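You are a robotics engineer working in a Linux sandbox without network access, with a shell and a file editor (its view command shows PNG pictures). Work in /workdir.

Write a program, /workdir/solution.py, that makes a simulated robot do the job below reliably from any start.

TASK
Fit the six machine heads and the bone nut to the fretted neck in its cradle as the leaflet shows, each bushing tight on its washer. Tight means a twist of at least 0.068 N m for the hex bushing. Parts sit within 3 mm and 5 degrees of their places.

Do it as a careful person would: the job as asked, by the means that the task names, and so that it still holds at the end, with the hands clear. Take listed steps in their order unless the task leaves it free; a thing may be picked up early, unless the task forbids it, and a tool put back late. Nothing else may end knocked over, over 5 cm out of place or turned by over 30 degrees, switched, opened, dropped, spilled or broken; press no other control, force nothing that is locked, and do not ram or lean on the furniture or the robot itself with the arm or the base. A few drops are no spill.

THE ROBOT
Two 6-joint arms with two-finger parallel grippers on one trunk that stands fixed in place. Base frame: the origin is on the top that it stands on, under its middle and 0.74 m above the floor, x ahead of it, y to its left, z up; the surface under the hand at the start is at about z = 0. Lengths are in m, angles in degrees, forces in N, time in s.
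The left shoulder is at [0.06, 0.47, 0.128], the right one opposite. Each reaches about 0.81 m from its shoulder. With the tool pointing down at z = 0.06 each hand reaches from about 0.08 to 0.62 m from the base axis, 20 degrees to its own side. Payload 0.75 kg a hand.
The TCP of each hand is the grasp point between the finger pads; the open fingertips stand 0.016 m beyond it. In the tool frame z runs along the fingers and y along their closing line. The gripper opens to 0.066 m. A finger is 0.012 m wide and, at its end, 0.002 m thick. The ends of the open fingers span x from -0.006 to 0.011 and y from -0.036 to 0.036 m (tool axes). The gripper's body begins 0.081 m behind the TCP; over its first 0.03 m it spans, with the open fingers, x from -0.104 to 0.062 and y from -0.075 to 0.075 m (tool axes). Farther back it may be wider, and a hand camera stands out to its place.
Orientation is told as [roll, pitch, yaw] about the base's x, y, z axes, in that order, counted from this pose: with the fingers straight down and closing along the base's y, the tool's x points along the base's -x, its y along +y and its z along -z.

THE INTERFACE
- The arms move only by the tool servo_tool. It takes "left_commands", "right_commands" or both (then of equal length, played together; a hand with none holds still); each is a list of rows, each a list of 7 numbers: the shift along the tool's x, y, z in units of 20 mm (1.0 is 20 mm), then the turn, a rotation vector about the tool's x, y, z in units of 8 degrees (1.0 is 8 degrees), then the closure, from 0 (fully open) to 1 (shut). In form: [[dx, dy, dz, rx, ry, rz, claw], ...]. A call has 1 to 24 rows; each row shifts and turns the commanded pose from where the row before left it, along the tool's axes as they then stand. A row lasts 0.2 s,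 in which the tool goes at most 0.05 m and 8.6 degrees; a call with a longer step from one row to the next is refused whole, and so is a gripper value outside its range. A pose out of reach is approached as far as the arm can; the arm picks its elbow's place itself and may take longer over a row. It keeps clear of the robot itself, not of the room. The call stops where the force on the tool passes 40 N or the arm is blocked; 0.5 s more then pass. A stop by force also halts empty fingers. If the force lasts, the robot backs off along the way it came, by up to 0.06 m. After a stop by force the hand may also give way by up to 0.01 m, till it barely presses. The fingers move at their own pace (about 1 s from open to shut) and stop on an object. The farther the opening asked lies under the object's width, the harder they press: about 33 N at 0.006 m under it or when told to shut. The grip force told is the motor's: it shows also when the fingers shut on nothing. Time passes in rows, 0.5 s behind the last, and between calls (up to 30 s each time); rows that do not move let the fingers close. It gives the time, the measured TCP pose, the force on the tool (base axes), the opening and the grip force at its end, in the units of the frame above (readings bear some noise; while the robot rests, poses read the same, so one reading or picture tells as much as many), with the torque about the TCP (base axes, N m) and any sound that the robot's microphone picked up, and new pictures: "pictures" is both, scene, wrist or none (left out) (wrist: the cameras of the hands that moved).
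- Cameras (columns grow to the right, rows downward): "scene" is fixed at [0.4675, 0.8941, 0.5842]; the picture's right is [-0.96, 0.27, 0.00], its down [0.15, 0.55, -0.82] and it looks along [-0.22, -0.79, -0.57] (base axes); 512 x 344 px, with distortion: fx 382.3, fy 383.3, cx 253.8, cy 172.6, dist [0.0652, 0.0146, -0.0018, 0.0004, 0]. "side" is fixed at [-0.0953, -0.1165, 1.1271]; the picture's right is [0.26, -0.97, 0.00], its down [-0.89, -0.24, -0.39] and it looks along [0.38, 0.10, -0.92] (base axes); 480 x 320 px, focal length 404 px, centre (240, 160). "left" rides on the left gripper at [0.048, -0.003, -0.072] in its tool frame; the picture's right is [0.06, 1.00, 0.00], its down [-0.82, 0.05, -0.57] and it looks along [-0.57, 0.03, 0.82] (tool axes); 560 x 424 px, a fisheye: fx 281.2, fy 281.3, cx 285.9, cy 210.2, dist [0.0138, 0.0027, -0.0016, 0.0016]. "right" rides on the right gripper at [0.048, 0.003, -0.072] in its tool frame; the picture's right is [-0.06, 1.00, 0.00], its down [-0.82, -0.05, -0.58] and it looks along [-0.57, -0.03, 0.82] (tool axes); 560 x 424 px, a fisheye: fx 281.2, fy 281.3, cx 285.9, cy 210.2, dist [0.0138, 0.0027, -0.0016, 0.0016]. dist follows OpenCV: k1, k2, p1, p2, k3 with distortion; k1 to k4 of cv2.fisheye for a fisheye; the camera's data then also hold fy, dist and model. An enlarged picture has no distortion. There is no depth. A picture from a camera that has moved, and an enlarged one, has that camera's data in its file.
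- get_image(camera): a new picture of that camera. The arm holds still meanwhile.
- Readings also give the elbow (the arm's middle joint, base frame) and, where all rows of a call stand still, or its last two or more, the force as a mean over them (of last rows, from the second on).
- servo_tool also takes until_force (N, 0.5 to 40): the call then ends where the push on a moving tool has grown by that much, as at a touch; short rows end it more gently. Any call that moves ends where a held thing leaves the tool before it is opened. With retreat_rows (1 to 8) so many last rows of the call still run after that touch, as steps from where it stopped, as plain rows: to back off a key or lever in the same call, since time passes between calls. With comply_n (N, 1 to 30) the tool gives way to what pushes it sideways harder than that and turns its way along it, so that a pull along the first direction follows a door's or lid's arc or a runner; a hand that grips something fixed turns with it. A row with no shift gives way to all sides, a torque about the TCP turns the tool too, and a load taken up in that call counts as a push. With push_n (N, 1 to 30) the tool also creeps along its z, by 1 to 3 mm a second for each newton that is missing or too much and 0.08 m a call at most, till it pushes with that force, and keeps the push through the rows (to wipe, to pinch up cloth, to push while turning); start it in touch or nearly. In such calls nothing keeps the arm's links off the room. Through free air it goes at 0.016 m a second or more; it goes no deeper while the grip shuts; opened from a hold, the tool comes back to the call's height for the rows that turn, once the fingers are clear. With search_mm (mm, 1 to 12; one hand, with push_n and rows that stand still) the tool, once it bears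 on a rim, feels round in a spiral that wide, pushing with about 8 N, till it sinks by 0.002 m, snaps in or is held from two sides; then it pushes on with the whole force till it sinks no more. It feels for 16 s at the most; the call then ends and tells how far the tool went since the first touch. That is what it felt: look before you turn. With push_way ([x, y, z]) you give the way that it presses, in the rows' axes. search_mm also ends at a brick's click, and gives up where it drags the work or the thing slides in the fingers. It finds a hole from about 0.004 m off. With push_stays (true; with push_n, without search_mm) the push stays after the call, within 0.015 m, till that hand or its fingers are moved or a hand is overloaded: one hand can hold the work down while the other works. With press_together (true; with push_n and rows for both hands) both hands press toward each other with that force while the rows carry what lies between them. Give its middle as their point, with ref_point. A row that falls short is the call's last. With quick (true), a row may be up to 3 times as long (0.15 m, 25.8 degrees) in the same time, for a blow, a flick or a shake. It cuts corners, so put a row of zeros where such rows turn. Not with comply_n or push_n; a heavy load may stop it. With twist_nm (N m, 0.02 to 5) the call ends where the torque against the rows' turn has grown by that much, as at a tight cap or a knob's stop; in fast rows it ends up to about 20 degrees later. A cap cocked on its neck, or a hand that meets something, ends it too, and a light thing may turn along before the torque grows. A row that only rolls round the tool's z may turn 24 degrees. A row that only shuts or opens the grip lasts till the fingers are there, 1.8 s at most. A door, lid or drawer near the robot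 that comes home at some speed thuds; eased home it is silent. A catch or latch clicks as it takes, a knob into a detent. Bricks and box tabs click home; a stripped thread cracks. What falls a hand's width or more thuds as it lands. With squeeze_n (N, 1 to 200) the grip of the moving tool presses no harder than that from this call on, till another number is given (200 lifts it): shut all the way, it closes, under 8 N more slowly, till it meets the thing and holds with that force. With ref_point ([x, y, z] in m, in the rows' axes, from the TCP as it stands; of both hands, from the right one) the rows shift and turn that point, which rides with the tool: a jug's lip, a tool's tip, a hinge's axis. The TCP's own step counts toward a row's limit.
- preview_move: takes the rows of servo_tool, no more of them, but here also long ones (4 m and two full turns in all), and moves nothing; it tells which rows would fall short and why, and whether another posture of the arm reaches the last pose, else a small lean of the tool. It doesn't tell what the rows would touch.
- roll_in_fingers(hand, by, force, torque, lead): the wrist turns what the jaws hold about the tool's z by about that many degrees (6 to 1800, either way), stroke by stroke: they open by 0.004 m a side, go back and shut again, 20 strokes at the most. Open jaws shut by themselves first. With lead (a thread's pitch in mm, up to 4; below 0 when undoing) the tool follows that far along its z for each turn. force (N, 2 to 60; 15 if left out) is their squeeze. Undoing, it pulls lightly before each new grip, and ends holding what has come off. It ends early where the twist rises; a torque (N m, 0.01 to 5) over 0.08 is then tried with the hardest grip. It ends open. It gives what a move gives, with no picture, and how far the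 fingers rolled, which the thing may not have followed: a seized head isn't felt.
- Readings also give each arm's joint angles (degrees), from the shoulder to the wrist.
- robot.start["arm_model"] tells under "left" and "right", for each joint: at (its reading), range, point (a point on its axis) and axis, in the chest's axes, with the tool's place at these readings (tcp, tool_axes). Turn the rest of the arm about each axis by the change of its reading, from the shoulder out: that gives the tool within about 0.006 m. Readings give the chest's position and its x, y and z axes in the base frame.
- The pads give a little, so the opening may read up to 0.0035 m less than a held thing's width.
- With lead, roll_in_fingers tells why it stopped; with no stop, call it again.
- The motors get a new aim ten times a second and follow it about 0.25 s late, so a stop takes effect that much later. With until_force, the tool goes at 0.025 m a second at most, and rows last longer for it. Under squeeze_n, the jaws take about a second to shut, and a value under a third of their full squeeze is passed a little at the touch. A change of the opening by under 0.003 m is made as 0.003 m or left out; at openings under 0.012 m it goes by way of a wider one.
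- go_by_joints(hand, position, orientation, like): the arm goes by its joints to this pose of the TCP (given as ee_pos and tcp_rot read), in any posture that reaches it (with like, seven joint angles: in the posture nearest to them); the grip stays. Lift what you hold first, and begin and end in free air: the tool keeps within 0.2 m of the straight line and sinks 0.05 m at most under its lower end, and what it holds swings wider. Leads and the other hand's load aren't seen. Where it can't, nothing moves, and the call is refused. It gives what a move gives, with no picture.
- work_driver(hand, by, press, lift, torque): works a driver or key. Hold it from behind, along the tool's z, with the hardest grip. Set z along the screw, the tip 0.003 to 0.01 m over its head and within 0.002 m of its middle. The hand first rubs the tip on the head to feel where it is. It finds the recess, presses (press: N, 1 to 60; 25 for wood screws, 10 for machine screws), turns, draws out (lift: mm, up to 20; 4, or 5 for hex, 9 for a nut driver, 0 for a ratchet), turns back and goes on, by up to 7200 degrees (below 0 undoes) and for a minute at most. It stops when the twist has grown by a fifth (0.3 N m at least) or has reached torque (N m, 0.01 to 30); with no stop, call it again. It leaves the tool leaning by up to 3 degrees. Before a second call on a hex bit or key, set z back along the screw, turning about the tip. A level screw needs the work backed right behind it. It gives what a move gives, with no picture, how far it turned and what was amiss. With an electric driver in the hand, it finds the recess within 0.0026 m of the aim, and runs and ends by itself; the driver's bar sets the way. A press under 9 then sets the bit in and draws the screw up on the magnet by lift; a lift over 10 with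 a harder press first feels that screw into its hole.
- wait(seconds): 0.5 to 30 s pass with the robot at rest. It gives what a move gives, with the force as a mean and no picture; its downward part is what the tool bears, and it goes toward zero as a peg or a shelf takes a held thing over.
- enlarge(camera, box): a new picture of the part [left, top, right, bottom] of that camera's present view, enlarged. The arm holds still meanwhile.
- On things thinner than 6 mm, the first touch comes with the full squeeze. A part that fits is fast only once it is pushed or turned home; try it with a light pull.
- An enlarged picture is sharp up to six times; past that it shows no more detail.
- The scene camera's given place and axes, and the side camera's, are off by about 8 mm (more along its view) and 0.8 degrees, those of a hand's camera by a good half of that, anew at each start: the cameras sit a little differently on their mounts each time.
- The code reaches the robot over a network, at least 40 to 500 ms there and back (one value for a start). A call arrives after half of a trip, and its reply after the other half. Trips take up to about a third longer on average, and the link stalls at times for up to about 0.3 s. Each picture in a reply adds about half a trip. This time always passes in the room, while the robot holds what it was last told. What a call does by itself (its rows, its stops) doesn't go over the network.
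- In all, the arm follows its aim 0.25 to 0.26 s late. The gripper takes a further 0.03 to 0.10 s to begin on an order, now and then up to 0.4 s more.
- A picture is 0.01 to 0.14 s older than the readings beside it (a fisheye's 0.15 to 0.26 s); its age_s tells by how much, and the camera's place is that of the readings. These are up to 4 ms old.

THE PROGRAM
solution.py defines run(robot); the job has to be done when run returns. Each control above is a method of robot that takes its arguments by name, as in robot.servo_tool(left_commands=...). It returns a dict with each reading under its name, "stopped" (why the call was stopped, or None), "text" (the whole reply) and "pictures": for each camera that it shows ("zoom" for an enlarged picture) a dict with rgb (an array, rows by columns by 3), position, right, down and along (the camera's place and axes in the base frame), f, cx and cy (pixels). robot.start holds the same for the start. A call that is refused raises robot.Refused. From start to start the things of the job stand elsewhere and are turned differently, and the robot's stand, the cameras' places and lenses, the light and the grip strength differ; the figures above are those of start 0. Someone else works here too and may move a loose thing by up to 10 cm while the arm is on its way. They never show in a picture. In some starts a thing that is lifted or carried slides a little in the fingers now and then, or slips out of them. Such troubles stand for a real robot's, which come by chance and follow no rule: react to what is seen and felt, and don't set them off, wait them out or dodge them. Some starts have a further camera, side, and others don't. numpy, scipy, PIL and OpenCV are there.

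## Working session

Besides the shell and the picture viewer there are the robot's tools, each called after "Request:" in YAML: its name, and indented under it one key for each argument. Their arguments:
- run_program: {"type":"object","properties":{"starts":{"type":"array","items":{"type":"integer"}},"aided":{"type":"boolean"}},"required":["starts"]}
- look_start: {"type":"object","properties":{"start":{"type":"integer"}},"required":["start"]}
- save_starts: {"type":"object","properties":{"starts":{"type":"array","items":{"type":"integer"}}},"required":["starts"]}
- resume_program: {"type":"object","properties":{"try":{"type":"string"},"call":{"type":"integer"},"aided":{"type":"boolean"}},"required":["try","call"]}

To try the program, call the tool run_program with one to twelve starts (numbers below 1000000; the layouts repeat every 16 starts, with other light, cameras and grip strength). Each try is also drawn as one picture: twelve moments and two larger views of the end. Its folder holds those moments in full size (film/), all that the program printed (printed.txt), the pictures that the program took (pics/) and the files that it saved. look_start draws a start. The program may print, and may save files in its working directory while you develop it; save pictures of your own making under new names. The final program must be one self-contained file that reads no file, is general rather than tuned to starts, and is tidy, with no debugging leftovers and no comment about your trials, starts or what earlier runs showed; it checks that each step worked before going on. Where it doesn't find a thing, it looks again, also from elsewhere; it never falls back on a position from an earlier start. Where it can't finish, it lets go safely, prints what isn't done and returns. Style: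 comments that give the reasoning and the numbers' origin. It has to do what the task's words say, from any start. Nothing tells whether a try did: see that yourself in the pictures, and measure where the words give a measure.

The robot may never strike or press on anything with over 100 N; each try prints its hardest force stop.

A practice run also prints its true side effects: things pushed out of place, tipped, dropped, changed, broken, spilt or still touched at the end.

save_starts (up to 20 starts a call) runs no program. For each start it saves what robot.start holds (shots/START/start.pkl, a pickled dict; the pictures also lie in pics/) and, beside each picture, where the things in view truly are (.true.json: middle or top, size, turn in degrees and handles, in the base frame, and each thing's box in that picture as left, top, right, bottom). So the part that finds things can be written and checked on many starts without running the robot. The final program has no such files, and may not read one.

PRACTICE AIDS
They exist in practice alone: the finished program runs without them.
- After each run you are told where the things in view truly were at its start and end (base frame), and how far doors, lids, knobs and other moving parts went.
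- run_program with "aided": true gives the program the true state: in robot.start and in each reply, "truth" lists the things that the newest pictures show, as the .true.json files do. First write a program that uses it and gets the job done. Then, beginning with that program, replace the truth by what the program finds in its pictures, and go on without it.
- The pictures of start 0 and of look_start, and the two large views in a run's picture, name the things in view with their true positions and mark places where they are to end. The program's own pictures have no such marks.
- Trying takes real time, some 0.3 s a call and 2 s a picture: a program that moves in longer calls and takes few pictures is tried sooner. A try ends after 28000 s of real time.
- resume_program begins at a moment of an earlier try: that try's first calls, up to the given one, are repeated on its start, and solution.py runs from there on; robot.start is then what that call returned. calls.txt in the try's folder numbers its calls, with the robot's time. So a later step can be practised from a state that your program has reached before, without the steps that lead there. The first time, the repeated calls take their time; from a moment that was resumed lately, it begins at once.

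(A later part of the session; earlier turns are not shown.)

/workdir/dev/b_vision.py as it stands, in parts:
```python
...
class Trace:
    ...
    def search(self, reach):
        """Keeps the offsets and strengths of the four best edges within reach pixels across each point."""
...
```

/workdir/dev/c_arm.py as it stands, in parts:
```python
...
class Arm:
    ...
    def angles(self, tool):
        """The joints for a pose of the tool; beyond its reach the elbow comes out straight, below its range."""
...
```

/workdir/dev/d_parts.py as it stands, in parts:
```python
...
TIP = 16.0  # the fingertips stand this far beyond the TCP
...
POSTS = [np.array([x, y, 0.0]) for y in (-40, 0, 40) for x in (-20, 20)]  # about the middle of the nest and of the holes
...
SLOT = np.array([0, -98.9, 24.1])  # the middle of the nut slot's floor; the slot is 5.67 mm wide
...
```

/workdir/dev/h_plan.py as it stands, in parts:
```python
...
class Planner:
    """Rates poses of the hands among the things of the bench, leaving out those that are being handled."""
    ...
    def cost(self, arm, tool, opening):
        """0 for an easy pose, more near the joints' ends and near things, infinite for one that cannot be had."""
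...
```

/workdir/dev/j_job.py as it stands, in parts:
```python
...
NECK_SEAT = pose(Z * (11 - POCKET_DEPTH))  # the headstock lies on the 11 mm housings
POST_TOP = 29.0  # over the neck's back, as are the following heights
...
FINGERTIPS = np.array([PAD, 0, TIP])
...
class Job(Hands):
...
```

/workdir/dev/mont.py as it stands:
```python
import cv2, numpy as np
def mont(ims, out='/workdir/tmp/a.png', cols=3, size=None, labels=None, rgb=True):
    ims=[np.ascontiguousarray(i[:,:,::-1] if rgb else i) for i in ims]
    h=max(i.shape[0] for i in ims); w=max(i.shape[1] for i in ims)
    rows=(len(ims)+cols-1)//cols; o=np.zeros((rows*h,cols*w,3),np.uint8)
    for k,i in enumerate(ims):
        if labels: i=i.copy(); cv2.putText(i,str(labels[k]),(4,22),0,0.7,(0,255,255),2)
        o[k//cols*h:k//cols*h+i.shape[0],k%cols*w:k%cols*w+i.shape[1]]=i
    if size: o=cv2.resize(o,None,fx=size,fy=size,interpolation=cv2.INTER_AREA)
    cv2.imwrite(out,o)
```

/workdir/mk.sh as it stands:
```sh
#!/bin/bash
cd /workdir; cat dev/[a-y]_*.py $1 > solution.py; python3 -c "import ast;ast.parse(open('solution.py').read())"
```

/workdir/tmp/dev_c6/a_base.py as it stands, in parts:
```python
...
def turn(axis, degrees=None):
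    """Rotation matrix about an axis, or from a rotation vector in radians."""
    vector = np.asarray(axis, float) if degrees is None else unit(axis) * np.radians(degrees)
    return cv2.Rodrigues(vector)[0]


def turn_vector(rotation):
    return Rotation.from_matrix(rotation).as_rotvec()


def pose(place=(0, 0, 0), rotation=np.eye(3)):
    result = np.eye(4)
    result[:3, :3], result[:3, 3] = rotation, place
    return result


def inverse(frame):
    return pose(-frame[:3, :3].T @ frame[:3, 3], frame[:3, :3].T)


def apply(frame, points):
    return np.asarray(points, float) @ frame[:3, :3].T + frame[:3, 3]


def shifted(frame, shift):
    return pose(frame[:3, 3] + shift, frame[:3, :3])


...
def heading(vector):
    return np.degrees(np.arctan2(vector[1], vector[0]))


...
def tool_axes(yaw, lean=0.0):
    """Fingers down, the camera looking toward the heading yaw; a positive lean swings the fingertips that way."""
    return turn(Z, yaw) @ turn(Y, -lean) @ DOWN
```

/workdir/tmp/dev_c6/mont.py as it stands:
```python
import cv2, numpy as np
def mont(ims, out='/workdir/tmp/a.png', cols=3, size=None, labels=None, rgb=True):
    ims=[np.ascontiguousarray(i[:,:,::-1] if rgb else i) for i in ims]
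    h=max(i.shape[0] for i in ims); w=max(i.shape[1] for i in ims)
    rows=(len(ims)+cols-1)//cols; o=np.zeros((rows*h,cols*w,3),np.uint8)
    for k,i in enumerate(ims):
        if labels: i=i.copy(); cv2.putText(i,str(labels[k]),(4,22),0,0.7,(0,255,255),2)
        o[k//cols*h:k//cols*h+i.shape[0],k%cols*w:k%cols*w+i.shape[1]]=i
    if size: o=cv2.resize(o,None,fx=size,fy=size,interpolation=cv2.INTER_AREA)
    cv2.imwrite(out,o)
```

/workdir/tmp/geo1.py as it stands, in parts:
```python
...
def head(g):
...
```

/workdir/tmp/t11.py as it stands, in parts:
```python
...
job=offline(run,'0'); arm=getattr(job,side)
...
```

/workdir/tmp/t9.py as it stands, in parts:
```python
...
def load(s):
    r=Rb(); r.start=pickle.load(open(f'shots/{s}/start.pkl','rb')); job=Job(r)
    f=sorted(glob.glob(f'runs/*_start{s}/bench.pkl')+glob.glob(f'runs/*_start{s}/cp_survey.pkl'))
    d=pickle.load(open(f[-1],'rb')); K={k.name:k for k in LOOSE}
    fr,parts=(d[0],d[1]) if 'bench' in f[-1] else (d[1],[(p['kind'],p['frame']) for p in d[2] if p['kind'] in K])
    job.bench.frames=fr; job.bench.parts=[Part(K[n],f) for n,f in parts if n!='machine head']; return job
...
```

```bash
cd /workdir && grep -n "^\[4[34][0-9] \|^\[4[5-8][0-9] " runs/028_start41/log.txt | cut -c1-200 | head -50; cat tmp/t11.py; python3 tmp/t11.py 028_start41 443 449 left
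```

```text
266:[432 587] see 0.90 223 moved [-0.33  0.98 -0.32] [ 0.52 -0.09  0.1 ] #132
267:[433 587] see 0.90 236 moved [-0.72 -0.12  1.04] [-1.36  3.1   0.04] #133
268:[433 587] in hand True [-2.51 -0.11 -2.15] [-1.48 -4.81  0.32]
269:[440 596] descend [ 1.7 -0.1  4.4] -> [ 0.21 -0.71  1.71] 0.25
270:[443 598] sink 4.05 [-1.9 -1.3  2.6  0. ] [-1.9 -1.3  2.5  3. ] [-1.9 -1.3  2.5  6. ]
271:[445 601] see 0.93 195 moved [ 0.94 -0.93 -0.39] [ 3.15  3.92 -0.12] #134
272:[445 601] in hand True [-2.53  0.33 -1.61] [ 0.92 -8.48 -0.06]
273:[445 601] TRIAL C left first 1.50 end [-1.45 -2.41  2.51] seen [1.33 1.54 2.53] [ 4.32 -0.86 -0.28] slid 4.40 [-4.6  9.7 12.9] took 5.00
274:[447 608] STOPPED servo_tool stopped in row 24 (left hand): the force on the tool passed its limit at 40 N (the readings are from after the stop); the commanded pose is now the measured one
275:[447 608] MISHAP a move was stopped: stopped in row 24 (left hand): the force on the tool passed its limit at 40 N (the readings are from after the stop); the commanded pose is now the measured on
276:[450 615] see 0.91 276 moved [-0.08 -0.46 -0.46] [ 0.81 -0.21  0.32] #135
277:[451 615] see 0.91 191 moved [ 0.05 -0.01 -0.87] [-0.6   0.26  0.22] #136
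278:[451 615] in hand True [-2.53  0.24 -0.72] [ 0.35 -8.74  0.21]
279:[461 628] STOPPED servo_tool stopped in row 3 (left hand): the force on the tool passed its limit at 40 N (the readings are from after the stop); the commanded pose is now the measured one
280:[461 628] MISHAP a move was stopped: stopped in row 3 (left hand): the force on the tool passed its limit at 40 N (the readings are from after the stop); the commanded pose is now the measured one
281:[464 630] see 0.91 261 moved [-0.17 -0.07 -1.25] [ 0.84 -0.03  0.45] #137
282:[465 630] see 0.92 195 moved [-0.17 -0.04  0.29] [ 0.15 -0.21 -0.13] #138
283:[465 630] in hand True [-2.67  0.23 -1.03] [ 0.48 -8.52  0.08]
284:[469 636] descend [-2.  -0.1  6.2] [-0.4 -0.8  1.2] -> [ 0.   -0.78  1.73] 0.54
285:[473 639] sink 4.05 [ 0.3 -0.7  6.2  0. ] [-0.6 -0.8  3.8  0.6] [-0.6 -0.8  3.7  3.5] [-0.4 -0.9  3.3  6.1]
286:[475 641] see 0.92 192 moved [ 0.56 -0.1  -0.27] [-0.07  1.91 -0.28] #139
287:[475 641] in hand True [-2.96  0.17 -1.16] [  0.09 -10.32  -0.2 ]
288:[475 641] TRIAL E left first 0.77 end [ 0.24 -0.91  2.81] seen [0.03 0.35 3.15] [ 4.78  0.04 -0.25] slid 1.86 [-3.3  9.3  6.3] took 5.10
289:[480 646] MISHAP a move was stopped: refused: row 1 steps farther than a row can; nothing moved
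exec(open('/workdir/dev/dbg.py').read())
run,a,b=sys.argv[1],int(sys.argv[2]),int(sys.argv[3]); side=sys.argv[4] if len(sys.argv)>4 else 'left'
job=offline(run,'0'); arm=getattr(job,side)
for n,name,k,r,aims in replies(run):
    if a<=n<=b and 'left_ee_pos' in r:
        arm.note(r); rows=k.get(side+'_commands',[])
        print(n,'t%.1f'%r['t'],len(rows),'rows q',arm.joints,'tcp',arm.tool[:3,3].round(1),'| aim before',aims[side=='right'][0],aims[side=='right'][1].astype(int),'F',arm.force.round())
443 t598.5 3 rows q [-68.65  58.1   24.13  10.03 100.67 -67.39] tcp [297.7 -55.5  79.9] | aim before [-69.14  59.11  23.51   9.95 101.06 -67.29] [0 1 0 0 0 0] F [-4.  9.  5.]
444 t600.7 8 rows q [-68.65  63.    14.45  10.24 106.09 -66.19] tcp [298.2 -56.8  79.8] | aim before [-68.91  59.41  23.51   9.95 101.06 -67.29] [0 1 0 0 0 0] F [-5. 10. 13.]
446 t602.5 5 rows q [-68.74  54.61  19.75   9.74 100.24 -67.69] tcp [300.7 -68.4 138.2] | aim before [-68.65  63.    14.45  10.24 106.09 -66.19] [ 0 -1 -1  0  1  1] F [  4. -11.  -0.]
447 t608.1 24 rows q [-30.17  63.59  16.95  -0.01 120.15 113.49] tcp [510.3 203.7  69.9] | aim before [-68.65  53.81  19.32  10.18 100.53 -67.37] [ 1  1  1 -1 -1  1] F [ 17. -10.   5.]
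448 t609.7 5 rows q [-30.19  56.67  18.3   -0.21 117.41 113.54] tcp [518.4 198.1 125.5] | aim before [-30.17  63.59  16.95  -0.01 120.15 113.49] [ 0 -1 -1  0  1  0] F [ 21. -12.   3.]
449 t615.0 23 rows q [-68.48  56.6   20.01  10.61 101.49 -66.59] tcp [303.9 -61.6 116.5] | aim before [-30.17  55.87  17.67  -0.05 117.7  113.41] [-1 -1  1  1 -1 -1] F [  7. -18.   9.]
```

```bash
cd /workdir && cat > tmp/t20.py <<'E'
import glob,re,collections
leans=(0,-15,15,-30,30,-42,42,-52,52,-70,70,-90,90)
rows=[]
for d in sorted(glob.glob('runs/02[78]_*')):
    L=open(d+'/log.txt').read().split('\n'); cur=None
    for i,l in enumerate(L):
        m=re.search(r'plan machine head.* (direct|via) (\w+) grip (\d+)',l)
        if m:
            k=int(m.group(3)); cur=dict(run=d[5:],how=m.group(1),arm=m.group(2),lean=leans[k%13] if k<312 else None,closing=k//13*15,sinks=0,cnt=[],hand=[]); rows.append(cur)
        elif ' plan ' in l or 'SEATED' in l: cur=None
        elif cur is not None:
            if ' sink ' in l: cur['sinks']+=1
            if 'in hand' in l:
                cur['cnt'].append(int(L[i-1].split('see')[1].split()[1])); cur['hand'].append(l.split('in hand')[1][5:])
rows=[r for r in rows if r['sinks']]
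for r in sorted(rows,key=lambda r:(r['lean'] or 0,r['closing'])): print(r['run'],r['arm'],r['lean'],r['closing'],'sinks',r['sinks'],'cnt',r['cnt'][:3],r['hand'][1] if len(r['hand'])>1 else '')
E
python3 tmp/t20.py | cut -c1-150; cat tmp/plan.py
```

```text
028_start44 left -30 90 sinks 1 cnt [236, 235, 196]  [-0.4  -0.07  0.4 ] [0.1  0.38 0.14]
027_start19 left -15 105 sinks 1 cnt [199, 201, 156]  [-0.56 -0.34 -0.27] [0.3  0.31 0.74]
027_start19 left 0 0 sinks 1 cnt [301, 299, 270]  [-0.08 -0.29  0.15] [-0.13 -0.89  0.73]
028_start32 left 0 0 sinks 1 cnt [230, 227, 191]  [ 0.05 -0.73 -0.29] [ 0.14 -0.22 -0.01]
028_start39 left 0 0 sinks 1 cnt [263, 270, 241]  [ 0.01 -0.87  1.32] [-0.03 -0.32  0.16]
028_start41 left 0 0 sinks 1 cnt [259, 260, 231]  [-0.15 -0.03 -0.62] [ 0.14 -0.52  0.34]
028_start41 left 0 0 sinks 2 cnt [272, 273, 273]  [-0.14 -0.62  0.23] [ 0.04 -0.18 -0.36]
028_start42 left 0 0 sinks 1 cnt [240, 237, 208]  [-0.03  0.3  -0.2 ] [-0.07 -0.11 -0.28]
027_start23 left 0 15 sinks 1 cnt [229, 232, 191]  [-0.05 -0.29  0.11] [0.36 0.14 0.25]
027_start23 left 0 15 sinks 2 cnt [213, 237, 244]  [-0.09  0.15  2.69] [ 0.12 -1.76 -0.22]
028_start37 left 0 15 sinks 1 cnt [207, 204, 174]  [-0.14  0.28 -0.83] [-0.17  0.19 -0.46]
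028_start39 left 0 15 sinks 1 cnt [215, 212, 174]  [-0.13  0.13 -0.26] [ 0.1  -0.36 -0.87]
028_start32 left 0 30 sinks 1 cnt [149, 151, 112]  [-0.33  0.65  0.28] [ 0.11  0.17 -0.26]
028_start40 left 0 30 sinks 1 cnt [150, 154, 110]  [-0.18  0.33 -0.34] [ 0.06 -0.17 -0.64]
028_start43 left 0 30 sinks 2 cnt [163, 163, 164]  [ 0.36 -0.53 -0.21] [ 0.12 -0.83 -6.82]
028_start43 left 0 30 sinks 1 cnt [174, 175, 131]  [ 0.35 -0.64  0.27] [ 0.11 -0.15  0.49]
028_start45 left 0 30 sinks 1 cnt [248, 260, 219]  [ 0.39 -1.06 -0.07] [ 0.07 -0.89  5.61]
027_start16 left 0 45 sinks 1 cnt [171, 172, 128]  [-0.16  0.18 -0.5 ] [ 0.1  -0.11  0.39]
028_start45 left 0 45 sinks 2 cnt [181, 181, 178]  [-0.25  0.08  0.32] [0.12 0.41 0.16]
027_start19 left 0 60 sinks 1 cnt [182, 185, 139]  [ 0.05 -0.17 -0.13] [-0.11  0.15 -0.61]
028_start37 left 0 60 sinks 3 cnt [190, 191, 192]  [ 1.23 -0.82  0.56] [-0.1  -0.48 -0.74]
028_start45 left 0 60 sinks 1 cnt [186, 185, 141]  [-0.67  0.28 -1.31] [ 0.05 -0.01 -0.44]
028_start32 left 0 75 sinks 1 cnt [186, 186, 154]  [ 0.92 -0.1   0.47] [-0.03 -0.38 -0.89]
028_start33 left 0 75 sinks 1 cnt [203, 202, 160]  [0.12 0.01 0.59] [-0.01  0.04  1.04]
028_start33 left 0 75 sinks 1 cnt [199, 200, 154]  [-0.14  0.03  0.77] [ 0.09  0.53 -0.53]
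028_start37 left 0 75 sinks 1 cnt [203, 201, 160]  [ 0.19 -0.13  0.36] [-0.13  0.19  0.21]
028_start40 left 0 75 sinks 1 cnt [195, 202, 158]  [-0.24  0.05 -0.35] [0.21 0.15 1.47]
028_start43 left 0 75 sinks 1 cnt [179, 187, 151]  [ 0.89 -0.25  4.1 ] [ 0.12 -4.32  0.18]
028_start44 left 0 75 sinks 1 cnt [179, 181, 151]  [-0.39  0.09 -0.34] [-0.14 -0.31  0.29]
027_start16 left 0 90 sinks 1 cnt [181, 186, 152]  [ 0.01 -0.01  0.61] [ 0.17  0.08 -1.37]
027_start19 left 0 90 sinks 1 cnt [174, 176, 144]  [ 0.14 -0.09  0.73] [-0.17 -0.36 -0.07]
027_start23 left 0 90 sinks 1 cnt [191, 191, 160]  [-0.26 -0.03  0.06] [ 0.17 -0.09 -0.18]
028_start32 left 0 90 sinks 1 cnt [198, 198, 171]  [1.06 0.05 0.33] [ 0.12 -0.67 -0.37]
028_start32 left 0 90 sinks 1 cnt [182, 185, 156]  [-1.64  0.01  0.01] [ 0.2   0.27 -0.72]
028_start33 left 0 90 sinks 1 cnt [181, 179, 146]  [ 0.55 -0.06 -0.52] [0.19 0.36 1.26]
028_start41 left 0 90 sinks 1 cnt [178, 182, 153]  [-0.24 -0.22 -0.12] [0.18 0.15 0.86]
028_start42 left 0 90 sinks 1 cnt [189, 193, 158]  [-0.17 -0.09  0.31] [ 0.08 -0.16 -0.88]
027_start19 left 0 105 sinks 2 cnt [176, 174, 175]  [ 0.31 -0.09  0.33] [0.08 0.   0.26]
028_start37 left 0 105 sinks 1 cnt [173, 172, 144]  [ 0.12 -0.1  -0.17] [-0.02  0.24  0.25]
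028_start39 left 0 105 sinks 1 cnt [162, 162, 117]  [ 0.06 -0.03 -0.35] [ 0.07  0.39 -1.29]
028_start40 left 0 105 sinks 1 cnt [163, 162, 121]  [ 0.35  0.15 -0.84] [ 0.09 -0.15 -0.78]
028_start41 left 0 105 sinks 1 cnt [170, 172, 123]  [-0.17 -0.13 -1.05] [-0.04  0.36 -0.75]
028_start44 left 0 105 sinks 1 cnt [168, 172, 123]  [-0.72 -0.27  0.52] [ 0.03  0.2  -1.11]
027_start16 left 0 120 sinks 1 cnt [168, 172, 127]  [0.31 0.24 0.49] [ 0.04  0.29 -0.46]
028_start32 left 0 120 sinks 1 cnt [148, 149, 106]  [-0.39 -0.18 -0.58] [0.14 0.13 0.17]
028_start41 left 0 120 sinks 1 cnt [162, 163, 119]  [-0.2  -0.26  0.53] [ 0.02 -0.17 -0.83]
028_start42 left 0 120 sinks 1 cnt [163, 165, 119]  [-0.04 -0.07 -0.62] [-0.04 -0.45 -0.69]
028_start44 left 0 120 sinks 1 cnt [174, 178, 131]  [-0.19 -0.18  0.61] [-0.01  0.23 -0.18]
027_start19 left 0 135 sinks 1 cnt [194, 199, 154]  [-0.03 -0.15 -0.52] [-0.14  0.4  -1.02]
028_start33 left 0 135 sinks 2 cnt [195, 193, 189]  [-0.52 -0.5   0.23] [ 0.03  0.02 -0.39]
028_start41 left 0 135 sinks 1 cnt [179, 180, 140]  [-0.19 -0.4  -0.27] [ 0.09  0.17 -0.82]
027_start16 left 0 150 sinks 1 cnt [265, 267, 218]  [ 0.3   0.57 -0.02] [ 0.14 -0.69 -0.9 ]
027_start16 left 0 150 sinks 1 cnt [259, 265, 215]  [0.14 0.39 0.38] [-0.03 -0.25 -0.4 ]
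027_start23 left 0 150 sinks 1 cnt [254, 256, 209]  [ 0.14  0.2  -0.1 ] [0.06 0.09 1.13]
028_start42 left 0 150 sinks 1 cnt [260, 260, 210]  [0.37 0.51 0.16] [-0.04 -0.2  -0.72]
027_start23 left 0 165 sinks 1 cnt [291, 288, 259]  [ 0.13  0.52 -0.09] [ 0.02 -0.92 -0.31]
027_start23 left 0 165 sinks 1 cnt [276, 278, 246]  [-0.12 -0.81 -0.57] [ 0.25  0.06 -0.61]
028_start33 left 0 165 sinks 1 cnt [276, 274, 224]  [-0.1  -0.41 -1.18] [ 0.11 -0.17  0.07]
028_start37 left 0 165 sinks 1 cnt [257, 259, 222]  [0.16 0.28 0.01] [-0.09 -0.04  0.45]
028_start39 left 0 165 sinks 2 cnt [288, 286, 288]  [ 0.13  0.39 -0.47] [-0.04 -0.65 -0.1 ]
028_start39 left 0 165 sinks 1 cnt [285, 285, 256]  [ 0.2   0.58 -0.27] [-0.   -0.34  0.01]
028_start42 left 0 165 sinks 1 cnt [274, 276, 240]  [-0.16 -1.03  0.66] [ 0.05 -0.12 -0.19]
028_start43 left 0 165 sinks 1 cnt [265, 265, 223]  [ 0.04 -0.03 -0.32] [ 0.15 -0.62 -0.56]
028_start37 left 0 180 sinks 1 cnt [268, 267, 230]  [ 0.12  0.03 -1.05] [ 0.02  0.07 -0.32]
028_start42 left 0 180 sinks 1 cnt [281, 282, 246]  [0.04 0.36 0.34] [-0.12 -0.67 -0.31]
028_start43 left 0 180 sinks 2 cnt [281, 282, 276]  [0.   0.93 0.74] [ 0.09 -0.34 -0.4 ]
028_start43 left 0 180 sinks 1 cnt [278, 280, 249]  [0.05 0.6  0.2 ] [ 0.21 -0.35 -0.88]
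028_start44 left 0 180 sinks 1 cnt [296, 295, 257]  [ 0.09  0.63 -0.14] [0.06 0.29 0.09]
028_start45 left 0 180 sinks 1 cnt [289, 295, 263]  [ 0.08 -0.32  0.03] [-0.02  0.28 -0.53]
028_start45 left 0 180 sinks 1 cnt [293, 291, 265]  [ 0.1  -0.42  0.29] [ 0.06  0.07 -0.48]
028_start45 left 15 120 sinks 2 cnt [132, 134, 109]  [ 0.27  0.02 -0.26] [ 0.51 -0.23 -1.47]
028_start39 left 15 150 sinks 2 cnt [159, 172, 175]  [ 0.23  0.29 -0.39] [ 1.6  -0.59 -5.5 ]
028_start44 left 15 180 sinks 1 cnt [249, 254, 231]  [ 0.14 -0.32  0.3 ] [ 0.2   0.24 -0.28]
028_start33 left 15 330 sinks 1 cnt [265, 258, 218]  [-0.36 -0.7  -0.06] [ 0.07 -0.61 -0.15]
028_start42 left 42 105 sinks 9 cnt [62, 65, 56]  [-0.82  1.88  0.1 ] [-2.01 -1.18 -2.3 ]
exec(open('/workdir/dev/dbg.py').read())
def note(*a,**k): pass
print([(k.name,len(k.grips),len(k.rests)) for k in (HEAD,BUSHING,NUT,WASHER)],len(hand_points(20)))
class Rb: pass
def chain(job,p,G):
    out=[]
    for _ in range(4):
        m=job.planner(p).move(p,G)
        if m is None: return ' '.join(out)+' NONE'
        arm,grip,stop=m; out.append(arm.side[0]+str(p.kind.grips.index(grip)))
        if stop is None: return ' '.join(out)
        p.frame=stop
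    return ' '.join(out)+' LOOP'
for s in map(int,sys.argv[1:]):
    r=Rb(); r.start=pickle.load(open(f'shots/{s}/start.pkl','rb')); job=Job(r)
    f=sorted(glob.glob(f'runs/*_start{s}/bench.pkl')+glob.glob(f'runs/*_start{s}/cp_survey.pkl'))
    if not f: continue
    d=pickle.load(open(f[-1],'rb')); K={k.name:k for k in LOOSE}
    fr,parts=(d[0],d[1]) if 'bench' in f[-1] else (d[1],[(p['kind'],p['frame']) for p in d[2] if p['kind'] in K])
    job.bench.frames=fr; job.bench.parts=[Part(K[n],f) for n,f in parts]
    t0=time.time(); out=[]
    for p,post in zip([p for p in job.bench.parts if p.kind is HEAD],POSTS):
        g=fr['nest']@pose(post-Z*5.,turn(Z,0 if post[0]>0 else 180)); out.append(chain(job,p,[g])); p.frame=g
    fr['neck']=fr['nest']@NECK_SEAT; out.append('||')
    for p,post in zip([p for p in job.bench.parts if p.kind is BUSHING],POSTS):
        G=[fr['neck']@pose(post+Z*27,turn(Z,a)) for a in range(0,360,15)]; at=p.frame[:2,3].round()
        c=chain(job,p,G); out.append(c+(str(at) if ' ' in c else '')); p.frame=shifted(G[0],-Z*11.5)
    for p in job.bench.parts:
        if p.kind is NUT:
          f0=p.frame; print([r[2,2].round(1) for r in NUT.rests]) if s==0 else 0
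          for rest in NUT.rests: p.frame=pose(f0[:3,3]*[1,1,0],turn(Z,heading(f0[:3,0])-heading(rest[:3,0])))@rest; out.append('|| '+chain(job,p,[fr['neck']@pose(SLOT,turn(Z,y)) for y in (0,180)]))
    print(s,', '.join(out),'%.0fs'%(time.time()-t0),flush=True)
```

```bash
cd /workdir && cat > tmp/t21.py <<'E'
exec(open('/workdir/dev/dbg.py').read())
def note(*a,**k): pass
class Rb: pass
for s in range(16):
    r=Rb(); r.start=pickle.load(open(f'shots/{s}/start.pkl','rb')); job=Job(r)
    f=sorted(sum([glob.glob(f'runs/*_start{t}/bench.pkl')+glob.glob(f'runs/*_start{t}/cp_survey.pkl')+glob.glob(f'runs/*_start{t}/cp_0.pkl') for t in (s,s+16,s+32)],[]))
    if not f: print(s,'none'); continue
    d=pickle.load(open(f[-1],'rb'))
    fr=d[0] if 'bench' in f[-1] else d[1]
    neck=fr['nest']@NECK_SEAT; out=[]
    for arm in job.arms:
        e=[]
        for post in (POSTS[1],POSTS[4],SLOT):
            axes = neck[:3, :3] @ tool_axes(heading(apply(neck, post) - arm.shoulder))
            hover = pose(apply(neck, post*[1,1,0] + Z * (POST_TOP + TIP + 9)), axes)
            e.append(arm.angles(hover)[2])
        out.append(np.round(e))
    print(s,f[-1][5:17],fr['nest'][:2,3].round(),round(heading(fr['nest'][:3,0])),out,job.left.hand,job.left.upper,job.left.fore)
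E
python3 tmp/t21.py; grep -n "^\[4[12][0-9] " runs/028_start44/log.txt | cut -c1-200;  python3 tmp/t11.py 028_start44 417 426 left
```

```text
0 028_start32/ [297.  47.] 0 [array([60., 90., 33.]), array([54.,  0., 78.])] 199.8170162924069 305.8690732977102 299.99179988793026
1 028_start33/ [289.  47.] 0 [array([61., 91., 36.]), array([56.,  0., 79.])] 199.72415978043315 305.87843990709774 299.91287068080294
2 026_start2/c [300.  47.] 0 [array([59., 90., 32.]), array([53.,  0., 78.])] 199.72315839681687 305.90918587057826 299.97723246939927
3 027_start19/ [299.  49.] 0 [array([60., 90., 34.]), array([53.,  0., 77.])] 199.71747544969617 305.858088008148 299.92622426190076
4 011_start4/b [297.  49.] 0 [array([60., 91., 35.]), array([53.,  0., 77.])] 199.8232218737352 305.88509280447124 299.98113274004413
5 028_start37/ [301.  45.] 0 [array([58., 89., 29.]), array([54.,  0., 78.])] 199.72022932091778 305.86529714892464 299.9963999783998
6 026_start6/c [248.  45.] -1 [array([68., 96., 46.]), array([64., 24., 86.])] 199.71114140177556 305.93512384164063 299.963914496394
7 028_start39/ [303.  49.] 1 [array([59., 90., 33.]), array([51.,  0., 76.])] 199.7254615716284 305.92557918552683 300.02148256416564
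8 028_start40/ [296. 153.] 1 [array([ 90., 112.,  79.]), array([ 0.,  0., 31.])] 199.721355893655 305.8680270966549 300.03663109693787
9 028_start41/ [297.  45.] 0 [array([59., 90., 32.]), array([55.,  0., 79.])] 199.8202191971573 305.88993118440493 300.0434301896977
10 028_start42/ [293.  98.] 1 [array([ 77., 102.,  61.]), array([ 0.,  0., 62.])] 199.71895253080012 305.9293545902387 300.04779619254
11 028_start43/ [298.  47.] 0 [array([59., 90., 32.]), array([54.,  0., 78.])] 199.72228218203398 305.9316590351512 299.9722320482348
12 028_start44/ [297.  47.] 0 [array([60., 90., 33.]), array([54.,  0., 78.])] 199.71827657978625 305.88906485848753 300.02751540483746
13 028_start45/ [299.  49.] 0 [array([60., 90., 34.]), array([52.,  0., 77.])] 199.7234588124289 305.9141873140244 300.028765287597
14 026_start14/ [299.  49.] 0 [array([60., 90., 34.]), array([52.,  0., 77.])] 199.81864277389136 305.928521063336 299.9965666470202
15 026_start15/ [251.  98.] 1 [array([ 84., 107.,  68.]), array([37.,  0., 69.])] 199.71887742524495 305.90330171477393 299.92342356008135
254:[410 640] see 0.94 214 moved [-0.38 -0.06 -0.65] [ 0.1   0.87 -0.13] #130
255:[410 640] in hand True [-1.14  0.01 -0.16] [-0.84  3.58 -0.24]
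256:[416 650] descend [ 2.6  0.5 11.5] [-2.5 -1.2  3.4] -> [0.38 0.22 2.97] 0.19
257:[417 668] TEXT ['t: 668.5', "left joints allow a turn about the tool's z of: [60.0, -280.0]", 'the left tool went since the first touch: [-0.0022, -0.0005, 0.0]']
258:[418 668] see 0.86 187 moved [-0.26 -1.18 -5.52] [-2.09 -2.6   0.62] #131
259:[418 668] in hand True [-0.    0.19 -2.04] [-0.7   2.23  0.19]
260:[418 668] TRIAL B left first 0 end [-0.69 -1.4  -0.39] seen [-0.36  1.15  1.51] [2.2  2.72 0.63] slid 1.42 [-3.1 10.4  9.2] took 18.50
261:[421 672] see 0.34 285 moved [ 4.7  -4.16 -2.33] [-0.22  0.19  0.14] #132
262:[421 672] MISHAP the neck is not where it was
263:[423 674] see 0.93 224 moved [ 1.31 -3.34 -0.53] [ 0.25 -0.27 -0.03] #133
264:[424 674] see 0.92 228 moved [-0.54 -0.27  1.09] [-0.93 -2.97 -0.33] #134
265:[424 674] in hand True [-0.16 -0.1  -3.15] [ 0.22 -0.76  0.13]
266:[425 677] STOPPED servo_tool stopped in row 4 (left hand): the force on the tool passed its limit at 42 N (the readings are from after the stop); the commanded pose is now the measured one
267:[425 677] MISHAP a move was stopped: stopped in row 4 (left hand): the force on the tool passed its limit at 42 N (the readings are from after the stop); the commanded pose is now the measured one
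268:[429 686] see 0.83 237 moved [ 0.37 -3.77  0.93] [-2.49 -2.16 -1.57] #135
417 t668.5 4 rows q [-66.7   47.55  44.44   2.13  84.14 113.54] tcp [293.6 -56.8  77.6] | aim before [-66.34  49.28  37.87   1.65  90.19 114.34] [ 0 -1  0  0  0  0] F [-3. 10.  9.]
419 t670.6 4 rows q [-66.65  48.68  39.53   1.89  88.66 113.91] tcp [293.5 -57.4  92. ] | aim before [-66.7   47.55  44.44   2.13  84.14 113.54] [ 0  0 -1  0  1  0] F [-5. 12. -2.]
420 t672.1 3 rows q [-67.61  64.12   0.     4.39 108.91 115.36] tcp [297.2 -71.7 139.4] | aim before [-66.7   47.68  39.1    2.11  88.95 113.84] [-1  1 -1  1  1  1] F [-2.  5.  3.]
422 t674.4 2 rows q [-66.07  50.65  40.82   0.56  94.   114.92] tcp [284.8 -34.1  65.8] | aim before [-67.69  64.92  -0.43   4.63 109.2  115.04] [ 1 -1  1 -1 -1 -1] F [  6. -14.  12.]
425 t677.4 4 rows q [-65.3   53.36  35.52  -1.    97.3  114.78] tcp [288.2 -37.   66.6] | aim before [-65.81  49.85  41.25   0.32  93.71 114.88] [ 1  1 -1 -1  1  1] F [  6. -12.   6.]
426 t679.0 4 rows q [-65.33  53.56  30.93  -0.94 101.78 114.99] tcp [287.7 -36.   88.6] | aim before [-65.3   53.36  35.52  -1.    97.3  114.78] [ 0  1 -1  0  1  0] F [-4.  9. -1.]
```

```bash
cd /workdir && grep -h "plan nut" runs/02[78]*/log.txt | cut -c1-120; grep "TRIAL D" runs/028*/log.txt | cut -c1-200
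```

```text
[1824 2637] plan nut [449.54 129.55   0.4 ] cost 0.03 direct left grip 3
[1909 2743] plan nut [330.65 328.94  -0.3 ] cost 0.00 direct left grip 10
[1951 2803] plan nut [294.96 -49.41  56.76] cost 0.18 direct left grip 3
[2058 2926] plan nut [333.44 331.33  -0.3 ] cost 0.00 direct left grip 10
[1497 2165] plan nut [548.63 135.79  -1.03] cost 0.63 direct left grip 2
[298 442] plan nut [ 93.59 -11.46  -1.91] cost 3.52 direct left grip 68
[339 475] plan nut [117.05  94.45  -1.14] cost 1.57 direct left grip 4
[346 466] plan nut [481.06 115.99  -1.86] cost 0.29 direct left grip 3
[377 523] plan nut [332.75 331.28  -0.3 ] cost 0.20 direct left grip 3
[342 433] plan nut [549.08 136.07  -1.47] cost 0.62 direct left grip 4
[376 492] plan nut [332.63 332.4   -0.3 ] cost 0.02 direct left grip 3
[472 620] plan nut [330.6  330.11  -0.3 ] cost 0.02 direct left grip 3
[330 435] plan nut [423.7   97.82  -1.24] cost 0.15 direct left grip 3
[410 542] plan nut [330.03 330.91  -0.3 ] cost 0.10 direct left grip 3
[471 624] plan nut [477.72 100.74  -0.07] cost 0.12 direct left grip 3
[373 512] plan nut [ 494.57 -111.44   -1.13] cost 1.06 direct right grip 10
[439 612] plan nut [ 163.09 -100.28   -0.3 ] cost 0.04 direct left grip 3
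[321 513] plan nut [650.43 345.46  -0.51] cost 0.52 direct left grip 9
[349 564] plan nut [330.85 329.74  -0.3 ] cost 0.01 direct left grip 10
[334 439] plan nut [397.84  70.77  -2.06] cost 0.04 direct left grip 3
[367 501] plan nut [276.44 330.97  -0.3 ] cost 0.01 direct left grip 3
[401 542] plan nut [275.89 331.83  -0.3 ] cost 0.01 direct left grip 3
[435 586] plan nut [275.32 330.61  -0.3 ] cost 0.01 direct left grip 3
[470 628] plan nut [273.74 331.6   -0.3 ] cost 0.01 direct left grip 3
[508 694] plan nut [276.72 329.16  -0.3 ] cost 0.01 direct left grip 3
runs/028_start32/log.txt:[350 520] TRIAL D left first 1.79 end [ 0.79 -2.32  1.15] seen [-0.78  1.82  1.36] [-1.37 -0.34 -0.01] slid 1.36 [-7.8 18.8 11.6] took 6.10
runs/028_start32/log.txt:[409 604] TRIAL D left first 0.08 end [-0.19 -2.    1.46] seen [0.16 1.55 1.58] [-1.14  0.72 -0.13] slid 1.47 [-8.3 18.4 11.8] took 5.20
runs/028_start37/log.txt:[415 562] TRIAL D left first 3.83 end [ 0.41 -0.48  0.22] seen [ 0.68 -0.47  0.65] [ 0.52 -0.85  0.08] slid 0.75 [ 2.7 -6.8  3.3] took 2.40
runs/028_start37/log.txt:[463 626] TRIAL D left first 4.34 end [ 0.16 -1.08 -0.29] seen [ 0.5  -0.98  0.26] [ 0.97 -1.68  0.11] slid 1.62 [-1.3  3.2  1.3] took 3.40
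runs/028_start39/log.txt:[408 524] TRIAL D left first 4.17 end [-1.5  -0.2  -0.12] seen [-0.1  -0.78  1.95] [-4.79 -2.86  0.28] slid 5.76 [-4.2 10.9 -0.3] took 3.40
runs/028_start39/log.txt:[464 606] TRIAL D left first -0.44 end [ 0.45 -1.33  0.6 ] seen [0.8  0.58 2.22] [-5.83 -2.66  0.  ] slid 6.24 [-7.2 17.9  5.2] took 4.60
runs/028_start41/log.txt:[385 513] TRIAL D left first 2.75 end [-0.91 -0.57  1.3 ] seen [1.09 0.49 1.35] [-0.46 -1.65 -0.06] slid 1.44 [-5.2 11.8  4.9] took 4.80
runs/028_start42/log.txt:[530 712] TRIAL D left first -0.02 end [-0.14 -1.28 -0.09] seen [0.73 1.42 0.66] [ 0.17 -0.73 -0.14] slid 1.18 [-8.  16.3  9.3] took 5.90
runs/028_start42/log.txt:[578 779] TRIAL D left first 3.67 end [-0.65 -0.84  0.38] seen [0.63 0.76 0.4 ] [-0.54  0.58 -0.27] slid 0.52 [-1.   0.8  5.4] took 3.00
runs/028_start43/log.txt:[430 600] TRIAL D right first 2.48 end [0.27 1.53 1.45] seen [-0.07  1.09  1.83] [-3.35  1.31 -0.28] slid 2.98 [ -6.  -11.1   9.8] took 6.80
runs/028_start44/log.txt:[391 618] TRIAL D left first 3.39 end [ 0.1  -0.47  0.66] seen [0.17 0.72 0.28] [ 0.95 -0.61  0.02] slid 0.95 [ 2.6 -4.5  2.3] took 2.10
runs/028_start45/log.txt:[427 573] TRIAL D left first 2.03 end [ 0.5  -2.6   2.02] seen [ 0.58 -2.66  2.21] [ 0.02 -0.33 -0.29] slid 0.17 [-9.2 17.  10.4] took 7.70
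runs/028_start45/log.txt:[549 739] TRIAL D left first 2.33 end [ 0.55 -2.97  0.72] seen [ 0.51 -2.97  0.58] [ 0.32 -1.31  0.13] slid 1.52 [-8.2 18.5  9.7] took 6.50
```

```bash
cd /workdir && cat > tmp/probe.py <<'E'


def run(robot):
    job = Job(robot)
    arm = job.left
    out = open("log.txt", "w")
    seen = set()
    for bearing in (34, -30, -70):
        for radius in (120, 140, 160, 180, 210):
            for yaw, lean in ((0, 0), (90, 0), (180, 0), (-90, 0), (0, -20), (180, 20), (180, 40), (0, -40)):
                tips = np.r_[arm.shoulder[:2], 20] + turn(Z, bearing)[:, 0] * radius
                tool = pose(tips, tool_axes(bearing + yaw, lean)) @ pose(-FINGERTIPS)
                frames = [arm.read, pose((330, 400, 200), tool[:3, :3]), shifted(tool, Z * 80), tool]
                steps = [inverse(a) @ b for a, b in zip(frames, frames[1:])]
                rows = [[*map(float, np.r_[s[:3, 3] / 20, np.degrees(turn_vector(s[:3, :3])) / 8]), 0.6] for s in steps]
                try:
                    text = robot.preview_move(left_commands=rows)["text"]
                except robot.Refused as r:
                    text = "REFUSED %s" % r
                p = Planner(job.bench, job.arms)
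                out.write("%d %d %d %d q %s cost %.1f | %s\n" % (bearing, radius, yaw, lean, arm.angles(tool).round(), p.cost(arm, tool, 26), text.replace("\n", " / ")))
E
./mk.sh tmp/probe.py
```

```text
(no output)
```

Request:
run_program:
  starts: [40]

```text
start 40: the program ran to its end; ended at 24 s after 120 calls; force stops 0; side effects: none; picture: runs/029_start40/film.png
truly, at the start (base frame, m): fretted maple neck middle [0.41, -0.144, 0.014], turned -91.0 degrees; slotted bone nut middle [0.506, 0.047, 0.005], turned -102.0 degrees; machine head middle [0.374, 0.557, 0.02], turned 63.0 degrees; dished washer middle [0.457, 0.455, 0.018], turned -90.0 degrees; machine head middle [0.32, 0.285, 0.02], turned 98.0 degrees; dished washer middle [0.457, 0.421, 0.018], turned -90.0 degrees; machine head middle [0.451, 0.568, 0.02], turned -84.0 degrees; dished washer middle [0.457, 0.387, 0.018], turned -90.0 degrees; machine head middle [0.323, 0.391, 0.02], turned -13.0 degrees; dished washer middle [0.457, 0.353, 0.018], turned -90.0 degrees; machine head middle [0.174, 0.527, 0.02], turned -179.0 degrees; dished washer middle [0.457, 0.319, 0.018], turned -90.0 degrees; machine head middle [0.242, 0.292, 0.02], turned -15.0 degrees; hex bushing middle [0.573, 0.386, 0.005], turned -92.0 degrees; hex bushing middle [0.554, 0.526, 0.005], turned 46.0 degrees; hex bushing middle [0.487, 0.208, 0.005], turned 12.0 degrees
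truly, at the end (base frame, m): fretted maple neck middle [0.41, -0.144, 0.014], turned -91.0 degrees; slotted bone nut middle [0.506, 0.047, 0.005], turned -102.0 degrees; machine head middle [0.374, 0.557, 0.02], turned 63.0 degrees; dished washer middle [0.457, 0.455, 0.018], turned -90.0 degrees; machine head middle [0.32, 0.285, 0.02], turned 98.0 degrees; dished washer middle [0.457, 0.421, 0.018], turned -90.0 degrees; machine head middle [0.451, 0.568, 0.02], turned -84.0 degrees; dished washer middle [0.457, 0.387, 0.018], turned -90.0 degrees; machine head middle [0.323, 0.391, 0.02], turned -13.0 degrees; dished washer middle [0.457, 0.353, 0.018], turned -90.0 degrees; machine head middle [0.174, 0.527, 0.02], turned -179.0 degrees; dished washer middle [0.457, 0.319, 0.018], turned -90.0 degrees; machine head middle [0.242, 0.292, 0.02], turned -15.0 degrees; hex bushing middle [0.573, 0.386, 0.005], turned -92.0 degrees; hex bushing middle [0.554, 0.526, 0.005], turned 46.0 degrees; hex bushing middle [0.487, 0.208, 0.005], turned 12.0 degrees
```

```bash
cd /workdir && head -42 runs/029_start40/log.txt | cut -c1-330
```

```text
34 120 0 0 q [ 34. -35. 160.   0.  55.  -0.] cost inf | left hand would fall short: row 3 (row 3: the arm would meet the robot's body; short by 0.018 m and 0.0 degrees; no clear posture reaches the last pose from here; it does with the tool turned by [-15.0, 3.0, 0.0] degrees about the base axes)
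34 120 90 0 q [ 36. -36. 160.   0.  55. -88.] cost inf | left hand would fall short: row 3 (row 3: the arm would meet the robot's body; short by 0.065 m and 0.0 degrees; no clear posture reaches the last pose from here)
34 120 180 0 q [  34.  -37.  161.    0.   56. -180.] cost inf | left hand would fall short: row 2, 3 (row 2: joint 6 at its end (1 is at the shoulder); short by 0.009 m and 0.0 degrees; no clear posture reaches the last pose from here)
34 120 -90 0 q [ 32. -36. 160.   0.  55.  88.] cost inf | left hand would fall short: row 3 (row 3: the arm would meet the robot's body; short by 0.067 m and 0.0 degrees; no clear posture reaches the last pose from here)
34 120 0 -20 q [ 34. -14. 149.   0.  65.   0.] cost 0.6 | every row is in reach
34 120 180 20 q [ 34. -16. 150.  -0.  66. 180.] cost inf | left hand would fall short: row 2, 3 (row 2: joint 6 at its end (1 is at the shoulder); short by 0.02 m and 0.0 degrees; no clear posture reaches the last pose from here; it does with the tool turned by [12.0, 8.0, -5.0] degrees about the base axes)
34 120 180 40 q [  34.    2.  140.    0.   78. -180.] cost inf | left hand would fall short: row 2, 3 (row 2: joint 6 at its end (1 is at the shoulder); short by 0.026 m and 1.0 degrees; no clear posture reaches the last pose from here; it does with the tool turned by [10.0, 6.0, -10.0] degrees about the base axes)
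34 120 0 -40 q [ 34.   4. 139.   0.  77.   0.] cost 0.0 | every row is in reach
34 140 0 0 q [ 34. -29. 157.   0.  52.  -0.] cost 1.1 | every row is in reach
34 140 90 0 q [ 36. -30. 157.   0.  53. -88.] cost inf | left hand would fall short: row 3 (row 3: the arm would meet the robot's body; short by 0.065 m and 0.0 degrees; no clear posture reaches the last pose from here)
34 140 180 0 q [  34.  -31.  158.    0.   53. -180.] cost inf | left hand would fall short: row 2, 3 (row 2: joint 6 at its end (1 is at the shoulder); short by 0.011 m and 0.0 degrees; no clear posture reaches the last pose from here; it does with the tool turned by [12.0, 8.0, 0.0] degrees about the base axes)
34 140 -90 0 q [ 32. -30. 157.   0.  53.  88.] cost inf | left hand would fall short: row 3 (row 3: the arm would meet the robot's body; short by 0.067 m and 0.0 degrees; no clear posture reaches the last pose from here)
34 140 0 -20 q [ 34. -10. 145.   0.  65.   0.] cost 0.4 | every row is in reach
34 140 180 20 q [ 34. -12. 146.  -0.  66. 180.] cost inf | left hand would fall short: row 2, 3 (row 2: joint 6 at its end (1 is at the shoulder); short by 0.022 m and 0.0 degrees; no clear posture reaches the last pose from here; it does with the tool turned by [12.0, 8.0, -5.0] degrees about the base axes)
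34 140 180 40 q [  34.    5.  136.    0.   79. -180.] cost inf | left hand would fall short: row 2, 3 (row 2: joint 6 at its end (1 is at the shoulder); short by 0.029 m and 0.0 degrees; no clear posture reaches the last pose from here; it does with the tool turned by [10.0, 6.0, -10.0] degrees about the base axes)
34 140 0 -40 q [ 34.   7. 135.   0.  78.  -0.] cost 0.0 | every row is in reach
34 160 0 0 q [ 34. -24. 154.   0.  51.   0.] cost 0.9 | every row is in reach
34 160 90 0 q [ 35. -25. 154.   0.  51. -89.] cost 0.9 | left hand would fall short: row 3 (row 3: the arm would meet the robot's body; short by 0.042 m and 0.0 degrees; no clear posture reaches the last pose from here; it does with the tool turned by [-29.0, 6.0, 0.0] degrees about the base axes)
34 160 180 0 q [  34.  -26.  155.    0.   51. -180.] cost inf | left hand would fall short: row 2, 3 (row 2: joint 6 at its end (1 is at the shoulder); short by 0.012 m and 0.0 degrees; no clear posture reaches the last pose from here; it does with the tool turned by [12.0, 8.0, 0.0] degrees about the base axes)
34 160 -90 0 q [ 33. -25. 154.   0.  51.  89.] cost 0.9 | left hand would fall short: row 3 (row 3: the arm would meet the robot's body; short by 0.045 m and 0.0 degrees; no clear posture reaches the last pose from here; it does with the tool turned by [-17.0, 25.0, 0.0] degrees about the base axes)
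34 160 0 -20 q [ 34.  -7. 142.   0.  65.   0.] cost 0.1 | every row is in reach
34 160 180 20 q [  34.   -8.  143.    0.   66. -180.] cost inf | left hand would fall short: row 2, 3 (row 2: joint 6 at its end (1 is at the shoulder); short by 0.023 m and 0.0 degrees; no clear posture reaches the last pose from here; it does with the tool turned by [12.0, 8.0, -5.0] degrees about the base axes)
34 160 180 40 q [  34.    8.  132.    0.   80. -180.] cost inf | left hand would fall short: row 2, 3 (row 2: joint 6 at its end (1 is at the shoulder); short by 0.031 m and 0.0 degrees; no clear posture reaches the last pose from here; it does with the tool turned by [10.0, 6.0, -10.0] degrees about the base axes)
34 160 0 -40 q [ 34.  10. 131.   0.  80.   0.] cost 0.0 | every row is in reach
34 180 0 0 q [ 34. -20. 150.   0.  49.   0.] cost 0.7 | every row is in reach
34 180 90 0 q [ 35. -20. 151.   0.  50. -89.] cost 0.7 | every row is in reach
34 180 180 0 q [  34.  -21.  151.    0.   50. -180.] cost inf | left hand would fall short: row 2, 3 (row 2: joint 6 at its end (1 is at the shoulder); short by 0.013 m and 0.0 degrees; no clear posture reaches the last pose from here; it does with the tool turned by [12.0, 8.0, 0.0] degrees about the base axes)
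34 180 -90 0 q [ 33. -20. 151.   0.  50.  89.] cost 0.7 | every row is in reach
34 180 0 -20 q [ 34.  -3. 138.   0.  66.   0.] cost 0.0 | every row is in reach
34 180 180 20 q [ 34.  -5. 139.  -0.  66. 180.] cost inf | left hand would fall short: row 2, 3 (row 2: joint 6 at its end (1 is at the shoulder); short by 0.025 m and 0.0 degrees; no clear posture reaches the last pose from here; it does with the tool turned by [12.0, 8.0, -5.0] degrees about the base axes)
34 180 180 40 q [  34.   11.  127.    0.   82. -180.] cost inf | left hand would fall short: row 2, 3 (row 2: joint 6 at its end (1 is at the shoulder); short by 0.032 m and 0.0 degrees; no clear posture reaches the last pose from here; it does with the tool turned by [10.0, 6.0, -10.0] degrees about the base axes)
34 180 0 -40 q [ 34.  12. 126.   0.  81.  -0.] cost 0.0 | every row is in reach
34 210 0 0 q [ 34. -13. 145.   0.  49.   0.] cost 0.3 | every row is in reach
34 210 90 0 q [ 35. -14. 145.   0.  49. -89.] cost 0.4 | every row is in reach
34 210 180 0 q [  34.  -15.  146.    0.   49. -180.] cost inf | left hand would fall short: row 2, 3 (row 2: joint 6 at its end (1 is at the shoulder); short by 0.017 m and 0.0 degrees; no clear posture reaches the last pose from here; it does with the tool turned by [12.0, 8.0, 0.0] degrees about the base axes)
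34 210 -90 0 q [ 33. -14. 145.   0.  49.  89.] cost 0.4 | every row is in reach
34 210 0 -20 q [ 34.   2. 131.   0.  67.   0.] cost 0.0 | every row is in reach
34 210 180 20 q [ 34.   0. 133.  -0.  67. 180.] cost inf | left hand would fall short: row 2, 3 (row 2: joint 6 at its end (1 is at the shoulder); short by 0.026 m and 1.0 degrees; no clear posture reaches the last pose from here; it does with the tool turned by [12.0, 8.0, -5.0] degrees about the base axes)
34 210 180 40 q [  34.   15.  121.    0.   84. -180.] cost inf | left hand would fall short: row 2, 3 (row 2: joint 6 at its end (1 is at the shoulder); short by 0.034 m and 0.0 degrees; no clear posture reaches the last pose from here; it does with the tool turned by [10.0, 6.0, -10.0] degrees about the base axes)
34 210 0 -40 q [ 34.  17. 119.   0.  84.   0.] cost 0.0 | every row is in reach
-30 120 0 0 q [-30. -35. 160.   0.  55.  -0.] cost inf | left hand would fall short: row 3 (row 3: the arm would meet the robot's body; short by 0.021 m and 0.0 degrees; no clear posture reaches the last pose from here; it does with the tool turned by [-4.0, 14.0, 0.0] degrees about the base axes)
-30 120 90 0 q [-28. -36. 160.   0.  55. -88.] cost inf | left hand would fall short: row 3 (row 3: the arm would meet the robot's body; short by 0.065 m and 0.0 degrees; no clear posture reaches the last pose from here)
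```

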